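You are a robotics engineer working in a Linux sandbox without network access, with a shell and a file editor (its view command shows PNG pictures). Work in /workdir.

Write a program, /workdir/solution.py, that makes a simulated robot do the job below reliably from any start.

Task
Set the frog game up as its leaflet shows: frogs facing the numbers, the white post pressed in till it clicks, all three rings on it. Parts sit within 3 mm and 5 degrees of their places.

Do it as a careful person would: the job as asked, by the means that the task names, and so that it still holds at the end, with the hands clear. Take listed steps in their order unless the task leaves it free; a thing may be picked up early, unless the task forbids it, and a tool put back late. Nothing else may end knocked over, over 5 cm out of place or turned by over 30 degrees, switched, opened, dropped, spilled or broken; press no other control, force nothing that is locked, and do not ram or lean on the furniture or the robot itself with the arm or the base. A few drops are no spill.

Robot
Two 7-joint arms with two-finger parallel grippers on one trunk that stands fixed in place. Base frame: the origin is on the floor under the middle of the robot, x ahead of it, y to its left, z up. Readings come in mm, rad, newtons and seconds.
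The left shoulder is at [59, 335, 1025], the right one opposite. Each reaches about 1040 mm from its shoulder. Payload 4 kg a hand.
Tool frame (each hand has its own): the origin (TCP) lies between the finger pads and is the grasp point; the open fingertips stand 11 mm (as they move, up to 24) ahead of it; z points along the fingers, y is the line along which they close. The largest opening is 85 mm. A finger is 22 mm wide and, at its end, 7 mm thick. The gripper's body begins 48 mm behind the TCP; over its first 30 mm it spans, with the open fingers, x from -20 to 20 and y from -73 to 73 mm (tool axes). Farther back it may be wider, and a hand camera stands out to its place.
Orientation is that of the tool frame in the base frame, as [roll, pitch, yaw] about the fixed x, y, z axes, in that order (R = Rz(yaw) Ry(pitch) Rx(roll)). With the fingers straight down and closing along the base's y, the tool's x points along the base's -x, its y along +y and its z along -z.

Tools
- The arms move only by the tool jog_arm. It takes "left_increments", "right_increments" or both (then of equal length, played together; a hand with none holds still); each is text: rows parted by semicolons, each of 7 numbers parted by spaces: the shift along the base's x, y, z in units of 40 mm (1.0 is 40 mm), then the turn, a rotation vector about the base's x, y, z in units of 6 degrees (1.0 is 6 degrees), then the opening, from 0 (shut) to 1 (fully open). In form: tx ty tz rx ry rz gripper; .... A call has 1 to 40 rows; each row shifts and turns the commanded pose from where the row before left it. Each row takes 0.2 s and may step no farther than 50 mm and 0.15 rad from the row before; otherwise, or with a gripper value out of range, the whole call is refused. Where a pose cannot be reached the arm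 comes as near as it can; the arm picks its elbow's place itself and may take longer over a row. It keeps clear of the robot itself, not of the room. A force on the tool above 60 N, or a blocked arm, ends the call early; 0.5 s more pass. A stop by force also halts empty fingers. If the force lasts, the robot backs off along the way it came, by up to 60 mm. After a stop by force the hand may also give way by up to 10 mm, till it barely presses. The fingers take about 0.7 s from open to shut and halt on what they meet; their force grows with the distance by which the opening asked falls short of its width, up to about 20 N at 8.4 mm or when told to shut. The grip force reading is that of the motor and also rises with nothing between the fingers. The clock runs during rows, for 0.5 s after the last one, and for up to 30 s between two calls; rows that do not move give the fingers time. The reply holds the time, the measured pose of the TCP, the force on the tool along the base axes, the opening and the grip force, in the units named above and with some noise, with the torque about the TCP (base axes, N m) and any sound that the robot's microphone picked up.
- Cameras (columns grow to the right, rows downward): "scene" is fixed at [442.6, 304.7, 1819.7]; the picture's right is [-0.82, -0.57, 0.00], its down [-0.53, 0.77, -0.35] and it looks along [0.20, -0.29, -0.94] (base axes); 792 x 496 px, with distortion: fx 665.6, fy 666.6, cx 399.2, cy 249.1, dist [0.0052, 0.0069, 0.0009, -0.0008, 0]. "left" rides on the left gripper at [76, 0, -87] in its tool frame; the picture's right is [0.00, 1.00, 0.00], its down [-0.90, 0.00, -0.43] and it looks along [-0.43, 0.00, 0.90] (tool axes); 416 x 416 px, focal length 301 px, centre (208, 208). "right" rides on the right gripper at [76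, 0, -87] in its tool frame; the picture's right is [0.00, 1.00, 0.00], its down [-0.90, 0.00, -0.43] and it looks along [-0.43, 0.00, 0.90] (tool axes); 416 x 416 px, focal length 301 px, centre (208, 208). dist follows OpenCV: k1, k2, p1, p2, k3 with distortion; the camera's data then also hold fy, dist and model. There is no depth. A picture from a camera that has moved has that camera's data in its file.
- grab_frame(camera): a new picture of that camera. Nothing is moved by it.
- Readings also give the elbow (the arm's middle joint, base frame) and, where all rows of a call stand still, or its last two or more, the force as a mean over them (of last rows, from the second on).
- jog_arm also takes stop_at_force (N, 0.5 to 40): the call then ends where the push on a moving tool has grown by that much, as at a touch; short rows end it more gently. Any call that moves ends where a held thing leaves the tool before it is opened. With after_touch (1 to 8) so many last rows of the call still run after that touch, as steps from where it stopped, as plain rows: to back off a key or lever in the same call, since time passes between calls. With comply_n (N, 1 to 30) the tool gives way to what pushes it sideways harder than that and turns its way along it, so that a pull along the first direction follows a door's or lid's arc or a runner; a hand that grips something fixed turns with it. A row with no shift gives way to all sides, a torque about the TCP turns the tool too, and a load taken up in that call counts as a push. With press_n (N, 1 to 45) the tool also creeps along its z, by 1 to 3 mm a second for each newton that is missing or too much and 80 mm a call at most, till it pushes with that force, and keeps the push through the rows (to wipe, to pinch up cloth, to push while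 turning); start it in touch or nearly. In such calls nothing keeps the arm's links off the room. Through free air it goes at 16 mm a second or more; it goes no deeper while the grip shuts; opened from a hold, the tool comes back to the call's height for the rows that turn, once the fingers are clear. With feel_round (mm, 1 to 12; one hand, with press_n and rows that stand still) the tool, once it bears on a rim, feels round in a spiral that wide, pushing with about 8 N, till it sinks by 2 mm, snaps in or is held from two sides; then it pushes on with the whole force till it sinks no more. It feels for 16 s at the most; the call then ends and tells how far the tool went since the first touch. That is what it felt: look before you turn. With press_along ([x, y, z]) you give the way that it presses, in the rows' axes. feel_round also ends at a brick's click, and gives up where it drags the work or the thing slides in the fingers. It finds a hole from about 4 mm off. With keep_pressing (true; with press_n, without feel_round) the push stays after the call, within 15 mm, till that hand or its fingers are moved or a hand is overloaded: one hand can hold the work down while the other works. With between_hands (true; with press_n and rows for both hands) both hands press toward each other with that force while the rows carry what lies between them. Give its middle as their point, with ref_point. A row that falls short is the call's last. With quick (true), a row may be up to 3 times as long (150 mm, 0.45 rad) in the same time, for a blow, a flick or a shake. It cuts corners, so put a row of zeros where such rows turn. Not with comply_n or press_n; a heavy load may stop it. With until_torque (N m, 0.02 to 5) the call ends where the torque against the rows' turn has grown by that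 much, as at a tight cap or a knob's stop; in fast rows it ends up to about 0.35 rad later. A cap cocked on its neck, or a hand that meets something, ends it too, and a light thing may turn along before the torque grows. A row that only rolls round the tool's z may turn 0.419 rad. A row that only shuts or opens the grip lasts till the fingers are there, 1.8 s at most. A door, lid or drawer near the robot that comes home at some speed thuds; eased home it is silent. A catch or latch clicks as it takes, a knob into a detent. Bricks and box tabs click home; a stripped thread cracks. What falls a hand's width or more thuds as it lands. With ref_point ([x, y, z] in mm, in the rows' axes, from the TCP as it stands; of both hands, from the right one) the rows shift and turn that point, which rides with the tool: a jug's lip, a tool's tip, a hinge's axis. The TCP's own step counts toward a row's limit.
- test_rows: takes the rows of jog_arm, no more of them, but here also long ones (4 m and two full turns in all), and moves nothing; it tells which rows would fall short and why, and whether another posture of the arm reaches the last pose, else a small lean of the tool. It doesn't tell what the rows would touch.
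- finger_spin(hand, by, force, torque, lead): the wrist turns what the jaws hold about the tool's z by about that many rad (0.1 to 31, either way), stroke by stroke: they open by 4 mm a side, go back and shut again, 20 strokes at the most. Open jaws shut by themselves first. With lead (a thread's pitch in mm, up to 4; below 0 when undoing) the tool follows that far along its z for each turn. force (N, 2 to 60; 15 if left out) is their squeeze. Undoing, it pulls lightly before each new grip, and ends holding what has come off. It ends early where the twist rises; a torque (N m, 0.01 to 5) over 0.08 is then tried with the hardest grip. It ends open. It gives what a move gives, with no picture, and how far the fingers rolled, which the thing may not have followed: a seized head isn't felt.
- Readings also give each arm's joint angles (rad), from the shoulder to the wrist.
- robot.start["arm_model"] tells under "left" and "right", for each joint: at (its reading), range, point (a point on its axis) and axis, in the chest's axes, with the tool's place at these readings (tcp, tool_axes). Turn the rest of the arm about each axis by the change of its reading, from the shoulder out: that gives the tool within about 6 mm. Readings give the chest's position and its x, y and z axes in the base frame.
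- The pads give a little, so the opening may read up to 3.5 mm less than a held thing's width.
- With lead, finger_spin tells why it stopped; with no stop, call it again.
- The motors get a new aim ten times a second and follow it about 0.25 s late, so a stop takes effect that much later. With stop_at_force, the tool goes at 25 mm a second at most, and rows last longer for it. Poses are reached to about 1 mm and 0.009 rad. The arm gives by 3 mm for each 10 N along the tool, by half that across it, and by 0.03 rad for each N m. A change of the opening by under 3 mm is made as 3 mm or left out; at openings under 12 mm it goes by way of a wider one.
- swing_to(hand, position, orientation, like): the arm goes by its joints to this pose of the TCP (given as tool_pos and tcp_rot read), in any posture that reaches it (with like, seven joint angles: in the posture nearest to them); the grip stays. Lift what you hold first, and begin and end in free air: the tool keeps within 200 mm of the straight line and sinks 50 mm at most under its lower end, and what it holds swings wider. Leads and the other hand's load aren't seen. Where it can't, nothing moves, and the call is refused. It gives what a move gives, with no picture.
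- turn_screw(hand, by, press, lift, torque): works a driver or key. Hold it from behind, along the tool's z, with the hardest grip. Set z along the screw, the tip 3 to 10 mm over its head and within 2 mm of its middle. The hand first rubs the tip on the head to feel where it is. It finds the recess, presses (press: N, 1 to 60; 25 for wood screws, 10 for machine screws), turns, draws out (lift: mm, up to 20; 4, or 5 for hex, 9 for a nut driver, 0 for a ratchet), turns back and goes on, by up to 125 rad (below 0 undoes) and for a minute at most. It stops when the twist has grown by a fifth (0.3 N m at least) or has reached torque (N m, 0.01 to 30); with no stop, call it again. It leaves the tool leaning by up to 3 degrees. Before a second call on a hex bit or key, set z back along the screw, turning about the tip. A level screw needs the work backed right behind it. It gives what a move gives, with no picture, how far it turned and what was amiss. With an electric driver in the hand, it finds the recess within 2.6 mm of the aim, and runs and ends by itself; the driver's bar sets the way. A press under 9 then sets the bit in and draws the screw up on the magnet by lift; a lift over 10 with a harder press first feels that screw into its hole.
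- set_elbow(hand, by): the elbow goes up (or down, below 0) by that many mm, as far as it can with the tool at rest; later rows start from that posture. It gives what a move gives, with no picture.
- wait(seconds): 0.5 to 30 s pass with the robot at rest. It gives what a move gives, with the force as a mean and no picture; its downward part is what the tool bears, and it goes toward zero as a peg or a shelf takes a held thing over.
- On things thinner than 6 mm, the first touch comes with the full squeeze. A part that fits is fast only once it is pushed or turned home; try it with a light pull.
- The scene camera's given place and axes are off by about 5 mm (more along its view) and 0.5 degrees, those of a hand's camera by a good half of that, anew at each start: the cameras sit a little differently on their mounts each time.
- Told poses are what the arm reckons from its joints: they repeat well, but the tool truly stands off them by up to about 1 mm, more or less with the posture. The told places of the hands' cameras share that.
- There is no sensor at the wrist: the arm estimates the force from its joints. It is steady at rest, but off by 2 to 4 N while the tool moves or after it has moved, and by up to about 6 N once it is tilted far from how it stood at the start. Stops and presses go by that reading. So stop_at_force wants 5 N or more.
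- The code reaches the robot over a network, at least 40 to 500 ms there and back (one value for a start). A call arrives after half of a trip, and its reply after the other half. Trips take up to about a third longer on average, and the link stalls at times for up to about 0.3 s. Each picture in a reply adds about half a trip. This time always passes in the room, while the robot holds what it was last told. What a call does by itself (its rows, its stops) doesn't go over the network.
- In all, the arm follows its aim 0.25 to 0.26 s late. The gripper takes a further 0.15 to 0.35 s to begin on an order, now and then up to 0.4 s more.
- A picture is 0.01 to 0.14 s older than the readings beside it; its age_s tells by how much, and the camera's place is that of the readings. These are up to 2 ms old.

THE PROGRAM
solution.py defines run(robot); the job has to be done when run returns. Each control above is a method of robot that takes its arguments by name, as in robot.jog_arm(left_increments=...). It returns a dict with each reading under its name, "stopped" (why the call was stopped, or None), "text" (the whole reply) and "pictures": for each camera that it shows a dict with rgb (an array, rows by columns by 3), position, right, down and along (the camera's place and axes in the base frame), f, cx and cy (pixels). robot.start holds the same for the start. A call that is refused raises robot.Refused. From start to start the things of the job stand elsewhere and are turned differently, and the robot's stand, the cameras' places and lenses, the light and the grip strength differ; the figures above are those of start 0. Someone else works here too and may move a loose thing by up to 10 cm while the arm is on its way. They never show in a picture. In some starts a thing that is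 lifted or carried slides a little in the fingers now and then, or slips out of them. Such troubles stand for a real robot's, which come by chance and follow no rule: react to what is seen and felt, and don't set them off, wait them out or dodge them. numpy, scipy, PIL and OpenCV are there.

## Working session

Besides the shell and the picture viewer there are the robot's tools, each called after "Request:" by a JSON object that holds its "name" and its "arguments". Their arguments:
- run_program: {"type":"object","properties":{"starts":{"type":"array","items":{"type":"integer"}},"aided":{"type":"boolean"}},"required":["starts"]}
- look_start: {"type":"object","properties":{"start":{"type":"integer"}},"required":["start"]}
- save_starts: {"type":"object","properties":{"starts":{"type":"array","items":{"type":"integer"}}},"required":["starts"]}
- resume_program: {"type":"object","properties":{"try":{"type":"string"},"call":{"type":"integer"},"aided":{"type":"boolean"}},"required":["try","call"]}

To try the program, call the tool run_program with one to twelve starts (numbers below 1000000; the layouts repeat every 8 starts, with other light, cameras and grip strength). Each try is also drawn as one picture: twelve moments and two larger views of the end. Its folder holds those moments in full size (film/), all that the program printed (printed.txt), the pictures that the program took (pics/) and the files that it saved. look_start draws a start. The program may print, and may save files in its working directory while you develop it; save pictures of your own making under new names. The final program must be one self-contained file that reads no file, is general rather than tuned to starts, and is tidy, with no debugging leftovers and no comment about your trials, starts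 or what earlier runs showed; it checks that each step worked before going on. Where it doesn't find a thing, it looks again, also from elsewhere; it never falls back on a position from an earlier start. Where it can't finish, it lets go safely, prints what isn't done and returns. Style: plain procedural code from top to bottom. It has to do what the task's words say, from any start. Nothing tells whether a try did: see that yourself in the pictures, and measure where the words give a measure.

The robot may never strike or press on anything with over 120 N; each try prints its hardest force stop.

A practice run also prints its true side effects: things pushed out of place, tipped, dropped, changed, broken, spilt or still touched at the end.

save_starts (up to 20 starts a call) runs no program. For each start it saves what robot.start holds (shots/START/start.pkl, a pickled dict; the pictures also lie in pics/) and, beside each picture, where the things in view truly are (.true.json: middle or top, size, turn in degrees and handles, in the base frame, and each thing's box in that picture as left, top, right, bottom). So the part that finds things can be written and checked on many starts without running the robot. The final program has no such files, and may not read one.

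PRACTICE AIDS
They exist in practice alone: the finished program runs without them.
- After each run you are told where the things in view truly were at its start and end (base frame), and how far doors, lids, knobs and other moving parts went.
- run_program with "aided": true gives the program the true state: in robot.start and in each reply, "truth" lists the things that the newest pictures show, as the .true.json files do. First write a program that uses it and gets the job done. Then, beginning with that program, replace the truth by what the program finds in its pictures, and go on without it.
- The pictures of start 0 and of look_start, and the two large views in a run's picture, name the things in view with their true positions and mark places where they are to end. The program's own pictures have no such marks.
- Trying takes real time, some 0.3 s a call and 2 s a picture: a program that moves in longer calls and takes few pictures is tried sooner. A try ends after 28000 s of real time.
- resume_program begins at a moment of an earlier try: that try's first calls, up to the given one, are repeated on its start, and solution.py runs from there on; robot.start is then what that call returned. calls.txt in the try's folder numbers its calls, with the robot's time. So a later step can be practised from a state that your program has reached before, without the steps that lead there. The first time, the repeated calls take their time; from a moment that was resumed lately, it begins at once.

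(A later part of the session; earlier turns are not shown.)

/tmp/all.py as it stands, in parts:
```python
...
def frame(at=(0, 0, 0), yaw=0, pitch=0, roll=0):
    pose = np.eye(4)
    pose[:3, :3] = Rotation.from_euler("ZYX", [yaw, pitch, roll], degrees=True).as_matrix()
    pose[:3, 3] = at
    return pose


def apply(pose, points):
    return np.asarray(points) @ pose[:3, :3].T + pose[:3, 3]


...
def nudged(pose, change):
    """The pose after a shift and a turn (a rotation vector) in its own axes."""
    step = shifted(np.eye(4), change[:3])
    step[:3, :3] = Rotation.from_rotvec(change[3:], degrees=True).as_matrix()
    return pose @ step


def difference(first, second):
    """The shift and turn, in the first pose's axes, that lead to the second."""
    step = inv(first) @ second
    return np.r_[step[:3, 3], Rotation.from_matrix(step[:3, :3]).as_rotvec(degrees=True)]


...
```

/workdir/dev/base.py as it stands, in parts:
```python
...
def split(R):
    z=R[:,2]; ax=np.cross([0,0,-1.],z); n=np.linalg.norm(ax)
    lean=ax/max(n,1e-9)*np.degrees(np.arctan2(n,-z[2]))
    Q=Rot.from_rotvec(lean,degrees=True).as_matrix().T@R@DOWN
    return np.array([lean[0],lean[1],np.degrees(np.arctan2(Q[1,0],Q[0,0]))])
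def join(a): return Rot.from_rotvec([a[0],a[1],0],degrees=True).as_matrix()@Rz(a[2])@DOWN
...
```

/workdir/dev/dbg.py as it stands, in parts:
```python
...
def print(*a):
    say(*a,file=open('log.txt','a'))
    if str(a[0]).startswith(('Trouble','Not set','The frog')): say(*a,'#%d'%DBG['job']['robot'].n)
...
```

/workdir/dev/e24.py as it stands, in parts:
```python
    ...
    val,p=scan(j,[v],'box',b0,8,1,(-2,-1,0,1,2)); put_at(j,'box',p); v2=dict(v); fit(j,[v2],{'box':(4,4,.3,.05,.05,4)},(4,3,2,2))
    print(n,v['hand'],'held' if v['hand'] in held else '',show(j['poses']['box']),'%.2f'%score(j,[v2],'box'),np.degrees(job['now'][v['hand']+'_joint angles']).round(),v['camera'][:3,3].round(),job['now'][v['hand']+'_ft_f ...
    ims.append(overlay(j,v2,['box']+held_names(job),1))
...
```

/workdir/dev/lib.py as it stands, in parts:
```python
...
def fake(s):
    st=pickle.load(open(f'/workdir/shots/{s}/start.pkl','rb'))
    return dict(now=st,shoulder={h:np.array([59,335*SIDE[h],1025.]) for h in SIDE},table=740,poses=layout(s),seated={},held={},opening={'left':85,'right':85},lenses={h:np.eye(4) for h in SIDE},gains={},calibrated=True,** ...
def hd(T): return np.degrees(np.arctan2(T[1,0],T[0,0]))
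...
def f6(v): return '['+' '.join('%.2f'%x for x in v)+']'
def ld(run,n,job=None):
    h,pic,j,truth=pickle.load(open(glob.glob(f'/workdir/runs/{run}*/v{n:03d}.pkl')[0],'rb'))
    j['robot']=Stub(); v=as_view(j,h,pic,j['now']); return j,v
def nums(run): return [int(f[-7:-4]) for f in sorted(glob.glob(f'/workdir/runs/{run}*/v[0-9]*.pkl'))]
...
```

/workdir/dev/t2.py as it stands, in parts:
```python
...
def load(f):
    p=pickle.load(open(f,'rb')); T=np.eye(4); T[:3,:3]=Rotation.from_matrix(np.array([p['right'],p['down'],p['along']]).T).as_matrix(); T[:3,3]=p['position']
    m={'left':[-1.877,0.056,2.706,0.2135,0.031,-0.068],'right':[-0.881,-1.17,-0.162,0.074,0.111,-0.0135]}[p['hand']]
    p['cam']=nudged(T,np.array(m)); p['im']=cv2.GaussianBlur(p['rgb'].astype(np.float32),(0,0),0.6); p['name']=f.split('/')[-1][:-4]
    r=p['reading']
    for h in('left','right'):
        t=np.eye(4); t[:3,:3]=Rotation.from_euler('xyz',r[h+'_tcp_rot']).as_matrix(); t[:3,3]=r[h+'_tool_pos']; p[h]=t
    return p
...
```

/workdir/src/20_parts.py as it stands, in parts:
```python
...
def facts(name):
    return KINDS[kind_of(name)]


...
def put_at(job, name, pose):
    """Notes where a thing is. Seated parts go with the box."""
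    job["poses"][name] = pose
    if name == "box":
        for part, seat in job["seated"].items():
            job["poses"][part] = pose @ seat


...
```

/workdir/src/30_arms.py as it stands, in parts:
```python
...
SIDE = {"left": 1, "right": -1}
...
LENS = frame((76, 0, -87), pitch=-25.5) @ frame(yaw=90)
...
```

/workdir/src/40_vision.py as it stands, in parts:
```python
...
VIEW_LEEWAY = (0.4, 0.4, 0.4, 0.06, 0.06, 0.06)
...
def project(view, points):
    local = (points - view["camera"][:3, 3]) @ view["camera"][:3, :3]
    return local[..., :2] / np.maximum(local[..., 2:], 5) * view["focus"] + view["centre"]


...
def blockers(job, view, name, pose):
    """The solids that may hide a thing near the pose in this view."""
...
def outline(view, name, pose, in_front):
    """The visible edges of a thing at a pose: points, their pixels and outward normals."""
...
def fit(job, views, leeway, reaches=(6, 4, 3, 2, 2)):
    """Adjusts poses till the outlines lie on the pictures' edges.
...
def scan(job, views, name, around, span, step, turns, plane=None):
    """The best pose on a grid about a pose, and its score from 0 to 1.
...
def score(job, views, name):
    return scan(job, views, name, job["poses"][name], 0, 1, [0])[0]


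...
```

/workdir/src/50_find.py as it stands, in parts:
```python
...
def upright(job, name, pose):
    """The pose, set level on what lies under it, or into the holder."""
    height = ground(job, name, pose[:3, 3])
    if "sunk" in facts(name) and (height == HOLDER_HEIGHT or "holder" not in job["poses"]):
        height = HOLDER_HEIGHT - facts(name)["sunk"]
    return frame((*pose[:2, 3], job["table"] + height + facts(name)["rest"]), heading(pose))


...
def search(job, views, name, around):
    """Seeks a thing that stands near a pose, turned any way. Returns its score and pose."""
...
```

View /workdir/v/a.png

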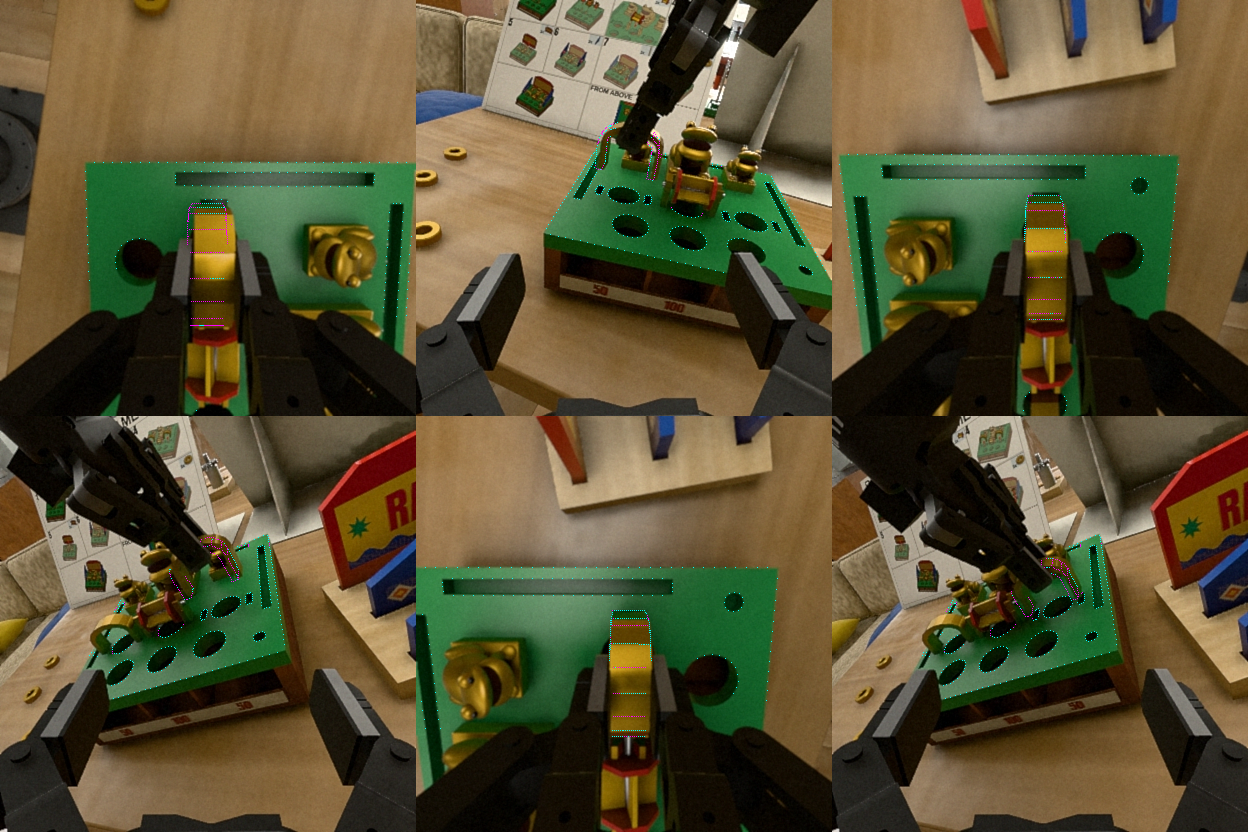

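```bash
cd /workdir && cat > dev/e25.py <<'EOF'
# in-hand lateral offsets at the last view of each seating
exec(open('dev/lib.py').read())
for run in sorted(glob.glob('runs/02[38]_*')):
    run=run.split('/')[1]; out={h:[] for h in SIDE}; last=None
    for n in nums(run):
        h,pic,j,t=pickle.load(open(f'runs/{run}/v{n:03d}.pkl','rb'))
        for hand,(name,ih) in j['held'].items():
            spot=facts(name)['holds'][0][0]; c=np.array(spot)*(0,1,1) if 'board' not in name else apply(inv(ih),(0,0,10))*(0,1,1)
            last=(hand,name,apply(ih,c)[1])
        if not j['held'] and last: out[last[0]].append(last[2]); last=None
    print(run,*[h[0]+' '+' '.join('%.1f'%y for y in out[h]) for h in SIDE],sep=' | ')
EOF
python dev/e25.py
```

```text
023_start40 | l 0.2 0.2 0.3 0.4 0.8 0.7 0.3 | r -0.2 -0.5 -0.3 0.6 0.7 -0.0
023_start41 | l -0.5 -0.3 -0.5 -0.3 -0.6 -0.4 -0.6 -0.5 | r 1.2 0.2 0.4 0.1 0.1
023_start42 | l 0.4 0.3 0.2 0.4 0.6 0.7 0.7 | r -0.9 -0.8 -0.7 0.9 0.8 -0.2
023_start43 | l -0.2 -0.3 -0.1 -0.2 0.2 -0.1 0.2 | r 0.1 -0.1 0.5 0.5 0.5 0.0
023_start44 | l 0.0 -0.2 -0.3 -0.4 0.1 -0.2 -0.5 | r 0.4 0.7 0.5 -0.3 -0.9 0.0
023_start45 | l 0.3 -0.3 0.2 0.2 -0.0 0.0 0.0 0.2 | r 0.9 0.9 0.4 0.3 -0.1
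023_start46 | l -0.1 -0.3 -0.0 -0.2 -0.1 -0.1 -0.2 | r -0.2 0.0 0.5 -0.5 -0.4 -0.3
023_start47 | l 0.1 0.0 0.1 0.3 0.1 0.4 0.0 | r 1.1 1.0 -0.5 1.5 0.2 0.4 0.3
023_start48 | l 0.6 0.2 0.1 0.1 0.6 0.7 0.3 | r 0.7 0.9 0.9 0.2 0.7 0.2
023_start49 | l 0.9 0.1 0.5 0.4 0.4 0.4 0.3 0.5 0.5 | r 0.3 -1.3 -0.0 -0.6 -0.1
023_start50 | l 0.1 -0.0 0.0 0.2 -0.2 0.1 -0.0 | r 1.5 1.2 1.5 0.1 0.5 0.3
023_start51 | l 0.5 -0.1 0.2 0.2 0.7 0.3 0.1 | r 0.4 0.8 0.9 0.5 0.5 0.2
028_start52 | l -0.3 -0.1 0.1 -0.2 -0.3 -0.2 0.1 | r 0.5 0.7 0.7 -0.1 -0.1 0.1
028_start53 | l -0.0 0.0 -0.0 -0.0 0.4 0.1 0.4 0.9 | r -1.6 -2.0 -0.1 -0.3 0.1
028_start54 | l -0.5 -0.2 -0.7 -0.4 -0.2 -0.5 -0.3 | r 1.3 1.2 1.8 0.3 0.2 0.3
028_start55 | l -0.3 -0.2 -0.3 -0.4 -0.6 -0.2 -0.2 | r -0.4 -0.4 1.0 -0.3 -0.0 0.4 -0.2
028_start56 | l -0.0 -0.2 | r 
028_start57 | l -0.8 -0.1 -0.4 -0.5 -1.4 -0.7 -0.9 -0.7 | r 2.3 0.6 1.4 1.1 0.4
028_start58 | l 0.1 -0.3 -0.2 -0.3 -0.1 -0.1 -0.0 | r -0.5 -0.2 0.1 0.8 0.8 0.4
028_start59 | l 0.5 0.8 0.5 0.6 0.4 0.6 0.5 | r -0.5 -0.3 -0.5 0.0 0.6 -0.2
028_start60 | l 0.0 0.1 0.0 0.0 -0.2 | r 0.4 0.2
028_start61 | l 0.5 0.9 0.5 0.8 0.9 0.7 0.1 | r 0.1 0.3 0.1 -0.1 0.6 0.0
028_start62 | l -0.1 0.2 0.2 0.3 0.0 -0.2 -0.1 | r -0.7 -0.3 -0.3 -0.5 -0.6 -0.5
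028_start63 | l 0.2 -0.3 0.2 0.2 0.4 -0.1 0.3 | r 0.7 0.8 -1.0 0.8 -0.3 0.1 0.2
```

```bash
cd /workdir && cat > dev/e26.py <<'EOF'
# global lens estimate from all views of a run
exec(open('dev/lib.py').read())
from scipy.optimize import least_squares
def corr(job,v,box):
    """pixels at which the box's rims are truly seen"""
    global VIEW_LEEWAY
    j=dict(job,poses=dict(job['poses'])); v=dict(v); put_at(j,'box',box)
    val,p=scan(j,[v],'box',box,7,1,(-1,0,1))
    if val<.5: return None
    put_at(j,'box',p); keep=VIEW_LEEWAY; VIEW_LEEWAY=(1e-3,)*6
    fit(j,[v],{'box':(4,4,3,1,1,2)},(4,3,2,2)); VIEW_LEEWAY=keep
    p=j['poses']['box']; pts,px,nr=outline(v,'box',p,blockers(j,v,'box',p))
    if len(pts)<250 or score(j,[v],'box')<.7: return None
    k=len(pts)//25; return apply(inv(p),pts[::k]),px[::k]
for run in sys.argv[1:]:
    N=nums(run); D=[]; L=None
    log=open(glob.glob(f'runs/{run}*/log.txt')[0]).read()
    import re; first=int(re.search(r'== .* call (\d+)',log)[1])
    box=ld(run,N[-1])[0]['poses']['box']; b0=None
    for n in N:
        job,v=ld(run,n)
        if job['calibrated'] and b0 is None: b0=job['poses']['box']; L=job['lenses']
    for n in N:
        job,v=ld(run,n); early=n<=N[11]
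        if not early and n<first: continue
        v['camera']=v['told']@L[v['hand']]
        c=corr(job,v,b0 if early else box)
        if c: D.append((n,early,v,*c,np.degrees(job['now'][v['hand']+'_joint angles'])))
    def res(x,split=False):
        out=[]
        for n,early,v,pts,px,q in D:
            B=nudged(b0,np.r_[x[12:14],x[18],0,0,x[14]]) if early else nudged(upright(job,'box',box),np.r_[x[15:17],x[18],0,0,x[17]])
            cam=v['told']@nudged(np.eye(4),x[:6] if v['hand']=='left' else x[6:12]); P=apply(B,pts)
            out.append(((project(dict(v,camera=cam),P)-px)*(norm(P-cam[:3,3],axis=1)/v['focus'])[:,None]).ravel()*(25/len(pts))**.5)
        return out if split else np.concatenate(out)
    x=least_squares(res,np.zeros(19),loss='soft_l1').x
    for i,h in enumerate(SIDE):
        T=nudged(np.eye(4),x[6*i:6*i+6]); tcp=inv(LENS)[:3,3]
        print(run,h,'calib',f6(difference(np.eye(4),L[h])),'global',f6(x[6*i:6*i+6]),'err at tcp',(apply(L[h],tcp)-apply(T,tcp)).round(1))
    r=[np.sqrt(2*np.mean(a**2)) for a in res(x,True)]
    print('   rms mm',' '.join('%d%s:%.1f'%(d[0],d[2]['hand'][0],a) for d,a in zip(D,r)))
EOF
(python dev/e26.py 028_start57 028_start53 > /tmp/a.txt & python dev/e26.py 028_start54 028_start58 > /tmp/b.txt; wait); cat /tmp/a.txt /tmp/b.txt
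```

```text
028_start57 left calib [-1.31 0.36 -3.50 -0.23 0.02 0.17] global [-1.00 -2.15 -3.40 -0.52 -0.15 -0.11] err at tcp [-0.1  1.9  0.1]
028_start57 right calib [-0.95 0.43 -1.75 0.08 0.02 -0.02] global [-0.53 -1.67 -2.82 -0.15 -0.31 -0.07] err at tcp [0.2 1.7 1.2]
   rms mm 9l:1.6 11l:0.9 16r:0.6 18r:0.8 21l:1.3 23l:2.5 27l:1.4 30r:1.0 33r:1.6 35r:1.0 47r:1.2 60r:0.6 64r:0.7 70r:0.7 74r:0.7 113r:0.5 117r:0.5 123r:0.5 126l:0.7 127r:0.5 138l:1.7 152l:1.5 166l:1.6 170l:1.6 178l:1.4 182l:1.6 195l:1.7 199l:1.7 205l:1.8 215l:1.0 219l:0.9 223l:1.0 229l:0.9 233l:0.8 244l:1.7 249r:1.9 253r:1.6
028_start53 left calib [-2.27 1.48 3.94 0.02 -0.09 -0.14] global [-1.94 2.27 3.82 0.12 -0.14 -0.20] err at tcp [-0.3 -0.6  0.1]
028_start53 right calib [-1.73 -1.88 -1.89 0.19 -0.03 -0.50] global [-1.69 -1.77 -2.19 0.17 0.17 -0.58] err at tcp [-0.5 -0.2  0.3]
   rms mm 10l:0.7 17r:1.0 20l:0.3 22l:0.9 26l:0.5 29r:0.8 31r:0.2 33r:0.3 45r:0.4 57r:0.2 61r:0.2 67r:0.2 71r:0.2 83r:0.2 87r:0.3 93r:0.2 97r:0.2 109r:0.3 113r:0.3 119r:0.3 122l:0.2 123r:0.3 134l:0.5 135r:0.3 139r:0.3 145r:0.3 148l:0.5 149r:0.3 162l:0.2 166l:0.3 172l:0.2 176l:0.3 189l:0.4 193l:0.3 199l:0.3 203l:0.5
028_start54 left calib [1.31 0.85 3.64 0.05 -0.08 -0.12] global [1.33 0.63 3.15 0.03 -0.13 -0.20] err at tcp [0.  0.2 0.5]
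028_start54 right calib [1.39 -1.34 -1.15 0.06 -0.03 0.18] global [1.08 -1.56 -1.78 0.00 -0.05 0.18] err at tcp [0.4 0.1 0.7]
   rms mm 9l:0.6 14r:0.4 16r:0.3 19l:0.3 21l:0.8 25l:0.5 28r:0.7 30r:0.4 34r:0.2 46r:0.4 58r:0.1 62r:0.1 70r:0.2 74r:0.2 86r:0.1 90r:0.1 96r:0.1 100r:0.1 112r:0.3 116r:0.3 124r:0.3 127l:0.4 128r:0.3 139l:0.4 140r:0.2 144r:0.2 150r:0.2 153l:0.3 154r:0.3 167l:0.3 171l:0.3 177l:0.3 181l:0.3 193l:0.4 197l:0.4 203l:0.4 207l:0.4
028_start58 left calib [0.69 -0.03 7.77 -0.26 -0.06 0.12] global [0.42 -0.60 7.40 -0.31 -0.10 0.14] err at tcp [0.4 0.5 0.4]
028_start58 right calib [2.86 2.92 -7.81 -0.22 -0.11 -0.00] global [2.21 2.02 -8.31 -0.31 -0.07 0.05] err at tcp [0.6 0.7 0.5]
   rms mm 9l:0.2 16r:0.4 19l:0.3 21l:0.5 28r:0.2 34r:0.3 47l:0.2 90r:0.2 114r:0.2 118r:0.2 124r:0.2 127l:0.4 128r:0.2 150r:0.3 167l:0.2 171l:0.2 204l:0.3 221l:0.2
```

```bash
cd /workdir && python - <<'EOF'
import pickle,numpy as np
for r in (57,53,54,58,60,56):
    for n in (3,4,5,6,16,17,18):
        try: h,pic,j,t=pickle.load(open(f'runs/028_start{r}/v{n:03d}.pkl','rb'))
        except: continue
        print(r,n,h,{k:(np.round(v,4).tolist() if k not in('model',) else v) for k,v in pic.items() if k not in('rgb','position','right','down','along')},pic['rgb'].shape)
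EOF
sed -e 's/def res(x,split=False):/def res(x,split=False,use=None):/' dev/e26.py > /dev/null
cat > dev/e27.py <<'EOF'
src=open('dev/e26.py').read()
head,tail=src.split("    def res(x,split=False):")
exec(head+'''    pickle.dump(([(n,e,{k:v[k] for k in('hand','told','camera','focus','centre')},a,b,q) for n,e,v,a,b,q in D],b0,upright(job,'box',box),L),open(f'/tmp/D_{run}.pkl','wb'))
''')
EOF
(python dev/e27.py 028_start57 028_start53 & python dev/e27.py 028_start54 028_start58; wait)
```

```text
57 5 left {'f': 301.1, 'cx': 208.0, 'cy': 208.0, 'age_s': 0.02} (416, 416, 3)
57 16 right {'f': 301.1, 'cx': 208.0, 'cy': 208.0, 'age_s': 0.043} (416, 416, 3)
57 18 right {'f': 301.1, 'cx': 208.0, 'cy': 208.0, 'age_s': 0.018} (416, 416, 3)
53 4 left {'f': 301.1, 'cx': 208.0, 'cy': 208.0, 'age_s': 0.037} (416, 416, 3)
53 6 left {'f': 301.1, 'cx': 208.0, 'cy': 208.0, 'age_s': 0.027} (416, 416, 3)
53 17 right {'f': 301.1, 'cx': 208.0, 'cy': 208.0, 'age_s': 0.04} (416, 416, 3)
54 3 left {'f': 301.1, 'cx': 208.0, 'cy': 208.0, 'age_s': 0.035} (416, 416, 3)
54 5 left {'f': 301.1, 'cx': 208.0, 'cy': 208.0, 'age_s': 0.045} (416, 416, 3)
54 16 right {'f': 301.1, 'cx': 208.0, 'cy': 208.0, 'age_s': 0.049} (416, 416, 3)
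58 3 left {'f': 301.1, 'cx': 208.0, 'cy': 208.0, 'age_s': 0.084} (416, 416, 3)
58 5 left {'f': 301.1, 'cx': 208.0, 'cy': 208.0, 'age_s': 0.087} (416, 416, 3)
58 16 right {'f': 301.1, 'cx': 208.0, 'cy': 208.0, 'age_s': 0.106} (416, 416, 3)
60 3 left {'f': 301.1, 'cx': 208.0, 'cy': 208.0, 'age_s': 0.066} (416, 416, 3)
60 5 left {'f': 301.1, 'cx': 208.0, 'cy': 208.0, 'age_s': 0.086} (416, 416, 3)
60 16 right {'f': 301.1, 'cx': 208.0, 'cy': 208.0, 'age_s': 0.063} (416, 416, 3)
56 3 left {'f': 301.1, 'cx': 208.0, 'cy': 208.0, 'age_s': 0.019} (416, 416, 3)
56 5 left {'f': 301.1, 'cx': 208.0, 'cy': 208.0, 'age_s': 0.017} (416, 416, 3)
56 16 right {'f': 301.1, 'cx': 208.0, 'cy': 208.0, 'age_s': 0.05} (416, 416, 3)
```

```bash
cd /workdir && cat > dev/e28.py <<'EOF'
exec(open('dev/lib.py').read())
from scipy.optimize import least_squares
AM=pickle.load(open('shots/0/start.pkl','rb'))['arm_model']
def fk(h,q):
    T=np.eye(4)
    for j,a in zip(AM[h]['joints'] if 'joints' in AM[h] else AM[h],q):
        R=np.eye(4); R[:3,:3]=Rotation.from_rotvec(np.array(j['axis'])*(a-j['at'])).as_matrix(); p=np.array(j['point'])+(0,0,1025); R[:3,3]=p-R[:3,:3]@p; T=T@R
    return T
for run in sys.argv[1:]:
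    D,b0,b1,L=pickle.load(open(f'/tmp/D_{run}.pkl','rb'))
    for model in ('lens','focus','base','joints'):
        def res(x,split=False):
            out=[]
            for n,early,v,pts,px,q in D:
                B=nudged(b0,np.r_[x[12:14],x[18],0,0,x[14]]) if early else nudged(b1,np.r_[x[15:17],x[18],0,0,x[17]])
                k=v['hand']=='right'; cam=v['told']@nudged(np.eye(4),x[6*k:6*k+6]); P=apply(B,pts); f=v['focus']
                if model=='focus': f=f*(1+x[19+k]/100)
                if model=='base': S=frame((700,0,800)); cam=nudged(S,x[19+6*k:25+6*k]*(1,1,1,.1,.1,.1))@inv(S)@cam
                if model=='joints': cam=fk(v['hand'],np.radians(q+.1*x[19+7*k:26+7*k]))@inv(fk(v['hand'],np.radians(q)))@cam
                out.append(((project(dict(v,camera=cam,focus=f),P)-px)*(norm(P-cam[:3,3],axis=1)/v['focus'])[:,None]).ravel()*(25/len(pts))**.5)
            return out if split else np.concatenate(out+[x[19:]*.3])
        x=least_squares(res,np.zeros(33),loss='soft_l1').x
        r=[np.sqrt(2*np.mean(a**2)) for a in res(x,True)]
        print(run,model,'rms %.2f'%np.mean(r),f6(x[:6]),f6(x[6:12]),f6(x[19:{'lens':19,'focus':21,'base':31,'joints':33}[model]]))
EOF
python - <<'EOF'
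import pickle
am=pickle.load(open('/workdir/shots/0/start.pkl','rb'))['arm_model']; print(type(am['left']), str(am['left'])[:600])
EOF
python dev/e28.py 028_start57 028_start53 028_start54
```

```text
<class 'dict'> {'at': [-0.16476, 0.26721, -0.71733, 1.55526, 0.17837, 1.38614, 2.57593], 'range': [[-3.05433, 3.05433], [-2.19911, 2.19911], [-3.05433, 3.05433], [0.03491, 2.53073], [-3.05433, 3.05433], [-2.04204, 2.04204], [-3.05433, 3.05433]], 'point': [[60.0, 330.0, -128.4], [59.1, 335.3, 0.0], [112.9, 350.7, 202.9], [164.5, 354.4, 406.9], [334.0, 238.8, 369.7], [421.7, 182.7, 350.2], [421.6, 182.7, 182.8]], 'axis': [[0.0, 0.0, -1.0], [-0.164, 0.9865, 0.0], [0.2605, 0.0433, 0.9645], [0.5019, 0.8473, -0.1736], [0.8287, -0.5286, -0.1839], [0.5379, 0.843, 0.0008], [0.0001, 0.0009, -1.0]], 'slides': [False, F
028_start57 lens rms 1.19 [-1.00 -2.15 -3.40 -0.52 -0.15 -0.11] [-0.53 -1.67 -2.82 -0.15 -0.31 -0.07] []
028_start57 focus rms 1.18 [-1.00 -2.14 -4.58 -0.52 -0.15 -0.10] [-0.67 -1.77 -2.11 -0.17 -0.29 -0.07] [0.46 -0.25]
028_start57 base rms 0.79 [0.55 -1.74 -4.40 -0.54 -0.23 -0.08] [-2.96 -1.29 -1.51 -0.12 0.05 -0.16] [-0.43 1.01 -1.19 0.70 -0.18 -1.05 -0.80 -2.02 1.18 0.98 0.43 0.97]Traceback (most recent call last):
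  File "/workdir/dev/e28.py", line 22, in <module>
    x=least_squares(res,np.zeros(33),loss='soft_l1').x
      ~~~~~~~~~~~~~^^^^^^^^^^^^^^^^^^^^^^^^^^^^^^^^^
    return func(*args, **kwargs)
    vector_fun = VectorFunction(
        fun_wrapped,
    ...<6 lines>...
        workers=workers
    )
    self._update_fun()
    ~~~~~~~~~~~~~~~~^^
    self.f = self.fun_wrapped(xp_copy(self.x))
             ~~~~~~~~~~~~~~~~^^^^^^^^^^^^^^^^^
    return np.atleast_1d(self.fun(x))
                         ~~~~~~~~^^^
    return self.f(x, *self.args, **self.kwargs)
           ~~~~~~^^^^^^^^^^^^^^^^^^^^^^^^^^^^^^
  File "/workdir/dev/e28.py", line 19, in res
    if model=='joints': cam=fk(v['hand'],np.radians(q+.1*x[19+7*k:26+7*k]))@inv(fk(v['hand'],np.radians(q)))@cam
                            ~~^^^^^^^^^^^^^^^^^^^^^^^^^^^^^^^^^^^^^^^^^^^^^
  File "/workdir/dev/e28.py", line 7, in fk
    R=np.eye(4); R[:3,:3]=Rotation.from_rotvec(np.array(j['axis'])*(a-j['at'])).as_matrix(); p=np.array(j['point'])+(0,0,1025); R[:3,3]=p-R[:3,:3]@p; T=T@R
                                                        ~^^^^^^^^
TypeError: string indices must be integers, not 'str'
```

```bash
cd /workdir && python - <<'EOF'
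s=open('dev/e28.py').read()
s=s.replace("for j,a in zip(AM[h]['joints'] if 'joints' in AM[h] else AM[h],q):","for i,a in enumerate(q):\n        j={k:AM[h][k][i] for k in('axis','at','point')}")
s=s.replace("('lens','focus','base','joints')","('lens','joints')")
open('dev/e28.py','w').write(s)
EOF
python dev/e28.py 028_start57 028_start53 028_start54 028_start58
```

```text
028_start57 lens rms 1.19 [-1.00 -2.15 -3.40 -0.52 -0.15 -0.11] [-0.53 -1.67 -2.82 -0.15 -0.31 -0.07] []
028_start57 joints rms 0.14 [-0.45 0.21 -4.81 -0.29 0.07 0.22] [-2.53 -0.60 -1.73 -0.06 -0.03 -0.23] [-3.84 1.50 -1.96 -0.24 -1.44 0.57 0.32 -0.22 -0.31 -0.38 0.40 0.57 0.57 -0.04]
028_start53 lens rms 0.35 [-1.94 2.27 3.82 0.12 -0.14 -0.20] [-1.69 -1.77 -2.19 0.17 0.17 -0.58] []
028_start53 joints rms 0.14 [-2.57 1.31 4.26 0.05 -0.08 -0.22] [-1.34 -1.41 -1.56 0.18 0.07 -0.53] [0.79 0.30 -0.31 -0.29 0.03 -0.06 -0.05 -0.63 0.18 0.10 -0.19 0.45 -0.47 -0.28]
028_start54 lens rms 0.32 [1.33 0.63 3.15 0.03 -0.13 -0.20] [1.08 -1.56 -1.78 0.00 -0.05 0.18] []
028_start54 joints rms 0.18 [1.92 0.86 2.97 0.04 -0.07 -0.16] [0.98 -1.75 -1.35 -0.00 -0.05 0.11] [-1.24 -0.26 -0.33 0.43 0.14 0.05 0.33 0.35 -0.20 0.30 -0.23 -0.02 0.32 -0.11]
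028_start58 lens rms 0.26 [0.42 -0.60 7.40 -0.31 -0.10 0.14] [2.21 2.02 -8.31 -0.31 -0.07 0.05] []
028_start58 joints rms 0.12 [0.72 -0.52 7.43 -0.36 -0.09 0.07] [2.73 2.55 -9.15 -0.30 -0.15 -0.04] [0.55 0.04 -0.10 -0.03 -0.25 -0.09 0.14 -0.34 0.58 0.11 0.36 -0.50 0.56 0.00]
```

```bash
cd /workdir && cat > dev/e29.py <<'EOF'
exec(open('dev/lib.py').read())
def aside(job,hand,views):
    view=views[0]; tcp=inv(LENS@job['lenses'][hand])[:3,3]
    column,row=tcp[:2]/tcp[2]*view['focus']+view['centre']
    out=[]
    for r0,r1 in ((0,40),(-20,20),(-20,50)):
        strip=np.log(np.median([v['rgb'][int(row)+r0:int(row)+r1] for v in views],axis=0)+30)
        shift=min(range(-40,41),key=lambda s:abs(strip-np.roll(strip[:,::-1],s,1)).mean())
        out.append(((strip.shape[1]-1+shift)/2-column)*tcp[2]/view['focus'])
    return out,row
for run in sorted(glob.glob('runs/02[38]_*')):
    run=run.split('/')[1]; N=nums(run); views=[ld(run,n)[1] for n in N[:12]]; job=ld(run,N[12])[0]
    out={h:[] for h in SIDE}; last=None
    for n in N:
        h,pic,j,t=pickle.load(open(f'runs/{run}/v{n:03d}.pkl','rb'))
        for hand,(name,ih) in j['held'].items(): last=(hand,name,(ih@j['way']['grip'])[1,3])
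        if not j['held'] and last: out[last[0]].append(last[2]); last=None
    print(run,*['%s fingers %s held %.2f'%(h[0],f6(aside(job,h,[v for v in views if v['hand']==h])[0]),np.median(out[h] or [0])) for h in SIDE],sep=' | ')
print(aside(job,'left',views[:3])[1])
EOF
python dev/e29.py
```

```text
023_start40 | l fingers [0.02 0.02 0.02] held 0.30 | r fingers [-0.77 -0.59 -0.59] held -0.09
023_start41 | l fingers [-0.18 -0.37 -0.37] held -0.43 | r fingers [1.60 1.23 1.42] held 0.20
023_start42 | l fingers [-0.31 -0.12 -0.12] held 0.48 | r fingers [0.40 0.05 0.23] held -0.46
023_start43 | l fingers [0.33 0.15 0.33] held -0.07 | r fingers [0.27 0.08 0.08] held 0.22
023_start44 | l fingers [-0.37 -0.37 -0.37] held -0.14 | r fingers [0.10 0.29 0.29] held 0.16
023_start45 | l fingers [-0.46 -0.46 -0.46] held 0.02 | r fingers [1.22 0.84 0.84] held 0.22
023_start46 | l fingers [-0.32 -0.32 -0.32] held -0.15 | r fingers [0.49 0.67 0.67] held -0.17
023_start47 | l fingers [-0.33 -0.33 -0.33] held 0.15 | r fingers [0.44 0.26 0.26] held 0.30
023_start48 | l fingers [-0.17 0.01 0.01] held 0.26 | r fingers [-0.16 -0.34 -0.16] held 0.72
023_start49 | l fingers [0.58 0.58 0.58] held 0.38 | r fingers [-0.44 -0.44 -0.44] held -0.12
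023_start50 | l fingers [-0.09 -0.09 -0.09] held 0.03 | r fingers [0.93 0.57 0.57] held 0.87
023_start51 | l fingers [0.83 0.47 0.47] held 0.22 | r fingers [0.13 0.13 0.13] held 0.49
028_start52 | l fingers [-0.41 -0.22 -0.41] held -0.14 | r fingers [0.04 0.04 0.04] held 0.28
028_start53 | l fingers [1.01 0.66 0.84] held 0.15 | r fingers [-0.75 -0.75 -0.75] held -0.43
028_start54 | l fingers [-0.75 -0.57 -0.57] held -0.31 | r fingers [0.49 0.49 0.49] held 0.76
028_start55 | l fingers [-0.20 -0.20 -0.20] held -0.29 | r fingers [0.57 0.37 0.37] held -0.19
028_start56 | l fingers [-0.06 -0.06 -0.06] held -0.10 | r fingers [0.69 0.31 0.50] held 0.00
028_start57 | l fingers [-0.60 -0.60 -0.60] held -0.56 | r fingers [1.91 1.72 1.91] held 1.08
028_start58 | l fingers [0.00 0.17 0.17] held -0.08 | r fingers [-0.14 0.06 0.06] held 0.24
028_start59 | l fingers [0.70 0.70 0.70] held 0.45 | r fingers [-0.45 -0.64 -0.64] held -0.30
028_start60 | l fingers [-0.43 -0.25 -0.25] held 0.00 | r fingers [0.10 0.10 0.10] held 0.30
028_start61 | l fingers [0.77 0.77 0.77] held 0.65 | r fingers [-0.41 -0.41 -0.41] held 0.16
028_start62 | l fingers [-0.43 -0.25 -0.25] held 0.06 | r fingers [0.58 0.22 0.40] held -0.52
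028_start63 | l fingers [-0.51 -0.33 -0.33] held 0.21 | r fingers [-0.64 -0.26 -0.26] held 0.13
296.9767594817841
```

```bash
cd /workdir && for f in b5 h1 p10 mess; do echo "## $f"; cat dev/$f.py; done
```

```text
## b5
import sys,re
exec(open('dev/lib.py').read())
cases=[(f.split('/')[1],m) for f in sorted(glob.glob('runs/02[0123]*/log.txt')) for m in re.finditer(r'#(\d+) identify (.*frog[ 12]*?) \[(.*?)\] -> (.*)',open(f).read())]
for run,m in cases[int(sys.argv[1])::2]:
    n=int(m[1]); N=[k for k in nums(run) if k<=n][-3:]; views=[ld(run,k)[1] for k in N]; job,_=ld(run,N[-1]); name=m[2].strip()
    job['poses'].pop(name,None); identify(job,views,name,np.array(m[3].split(),float))
    print(run,n,name,m[4][:70],'=>',*((show(job['poses'][name]),'%.2f'%score(job,views,name)) if name in job['poses'] else ['no'])); sys.stdout.flush()
## h1
exec(open('dev/lib.py').read())
# in-hand changes per carry
for d in sorted(sum((glob.glob(f'runs/{r}*') for r in sys.argv[1:]),[])):
    run=d.split('/')[1]; seq=[]; out=[]
    for n in nums(run+'/../'+run) if 0 else [int(f[-7:-4]) for f in sorted(glob.glob(d+'/v[0-9]*.pkl'))]:
        h,pic,j,_=pickle.load(open(d+'/v%03d.pkl'%n,'rb'))
        if j['held']:
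            (hd_,(nm,ih)),=j['held'].items(); T=tool_pose(j,hd_)
            if not seq or seq[-1][0]!=nm or seq[-1][3]: seq.append([nm,[],n,False])
            if not seq[-1][1] or not np.allclose(seq[-1][1][-1][0],ih): seq[-1][1].append((ih,T))
        elif seq: seq[-1][3]=True
    for nm,L,n,_ in seq:
        if len(L)<2: continue
        a=L[0][1]@L[0][0]; b=L[0][1]@L[-1][0]; g=L[0][1][:3,3]; loc=apply(inv(a),g)
        dv=apply(b,loc)-g; ang=difference(a,b)[3:]
        if norm(dv)>2.6 or (norm(ang)>3 and nm!='spinner'): out.append('%s#%d d%s a%.0f'%(nm,n,np.round(dv).astype(int),norm(ang)))
    print(run,len(seq),' | '.join(out))
## p10
exec(open('dev/lib.py').read())
def rnd(seed):
    R=np.random.default_rng(seed); job=fake(seed%8); P=job['poses']; U=R.uniform
    old=dict(P); H=old['holder']
    while True:
        P.clear(); P['box']=frame((U(715,785),U(-40,10),804),U(-25,25))
        h=frame((U(660,760),U(-345,-260),740),U(-35,30)); P['holder']=h
        for n in ('red board','blue board 1','blue board 2','post'): P[n]=h@inv(H)@old[n]
        hs=widened(relief(job,solids_of(job,['box'])),20)
        if clear(job,hs,h,skin(KINDS['holder']['solids'],6),-1) and overhang(job,P['box'],corners_of('box'))<25: break
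    for n in old:
        if n in P: continue
        hs=widened(relief(job,solids_of(job,P)),25)
        for _ in range(500):
            xy=(U(690,835),U(130,400)) if 'frog' in n else (U(520,690),U(-440,-130)) if 'bridge' in n else (U(520,720),U(40,390))
            T=frame((*xy,740+facts(n)['rest']),U(-40,40))
            if clear(job,hs,T,part_skin(kind_of(n)),-1): break
        P[n]=T
    return job
if __name__=='__main__':
  for s in range(int(sys.argv[1]),int(sys.argv[2]),2):
    job=rnd(s); t=time.time(); b=job['poses']['box']; h=job['poses']['holder']
    put_at(job,'box',best_box_place(job)); out=[]
    try:
      for kind,seat in STEPS:
        if kind=='red board' and true_cost(job,kind,job['poses'][kind],job['poses'][kind])==np.inf:
            w=holder_way(job,job['poses']['box']@seat); M=w['end']@inv(job['poses'][w['name']]); d=difference(job['poses']['holder'],M@job['poses']['holder']); out.append('HOLDER %.0f %.0f c%.1f'%(norm(d[:2]),d[5],w['cost']))
            for r in ['holder']+in_holder(job): job['poses'][r]=M@job['poses'][r]
        for _ in range(3):
            w=next_way(job,kind,seat)
            if w['seats']: break
            put_at(job,w['name'],upright(job,w['name'],w['end'])); out.append('stop')
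        if w['cost']>4.5: out.append('%s %.1f'%(kind[:5],w['cost']))
        job['seated'][w['name']]=seat; put_at(job,'box',job['poses']['box'])
    except RuntimeError as e: out.append('FAIL '+str(e))
    c=job['poses']['box']
    print(s,'box %.0f %.0f %.0f > %.0f %.0f %.0f holder %.0f %.0f %.0f'%(*b[:2,3],heading(b),*c[:2,3],heading(c),*h[:2,3],heading(h)),' | '.join(out),round(time.time()-t)); sys.stdout.flush()
## mess
def mess(job,name,turn,height=12,lean=None):
    """dev only: tips a part over by `turn` (rotation vector in the part's frame) and lets it fall"""
    P=job['poses'][name]; G=laid(job,name,nudged(P,np.r_[0,0,0,turn])); best=None
    for at in [P[:3,3]]+[p[:3,3] for p in free_places(job,name,np.eye(4))[::17]]:
      for yaw in range(0,360,45):
        g=laid(job,name,frame(at,yaw)@shifted(G,-apply(G,size_of(name)[0]))); g=raised(g,height)
        if not vacant(job,name,g) or ground(job,name,g[:3,3]): continue
        c=least_cost(job,name,P,g)+norm(at-P[:3,3])/60+RNG.random()*3
        best=(best or [])+[(c,g)]
    w=cheapest(choose_grip(job,name,P,g) for c,g in sorted(best,key=lambda b:b[0])[:3])
    print('MESS',name,turn,w['cost'],show(w['end']) if 'end' in w else '')
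    if 'end' not in w: return
    take(job,dict(w,seats=False)); h=w['hand']; travel(job,h,w['end']@inv(job['held'][h][1])); del job['held'][h]; set_opening(job,h,w['width']+16); lift(job,h,60)
    job['poses'][name]=laid(job,name,job['poses'][name]); DBG['mess']=DBG.get('mess',[])+[name]
RNG=np.random.default_rng(1)
def run(robot,f=run,begin0=begin):
    job=begin0(robot); survey(job)
    key=int(abs(robot.start['left_tool_pos'][0])*10)%3
    plans=[[('small frog 1',(0,-100,0)),('small frog 2',(80,0,0)),('big frog',(0,90,0)),('bridge 1',(0,80,0)),('post',(0,70,0))],
           [('small frog 1',(0,90,0)),('big frog',(-80,0,0)),('bridge 2',(110,0,0)),('spinner',(45,0,0)),('ring 1',(0,90,0))],
           [('big frog',(0,-110,0)),('small frog 2',(0,125,0)),('bridge 1',(0,-70,0)),('bridge 2',(85,0,0)),('post',(0,-70,0))]]
    for n,t in plans[PLAN(job)]: attempt(job,lambda job:mess(job,n,t))
    globals()['begin']=lambda robot:job
    for n in DBG['mess']:
        if n in job['poses']: forget(job,n)
    f(robot)
PLAN=lambda job:{739:0,719:1,768:2}[min((739,719,768),key=lambda x:abs(x-job['poses']['box'][0,3]))]
```

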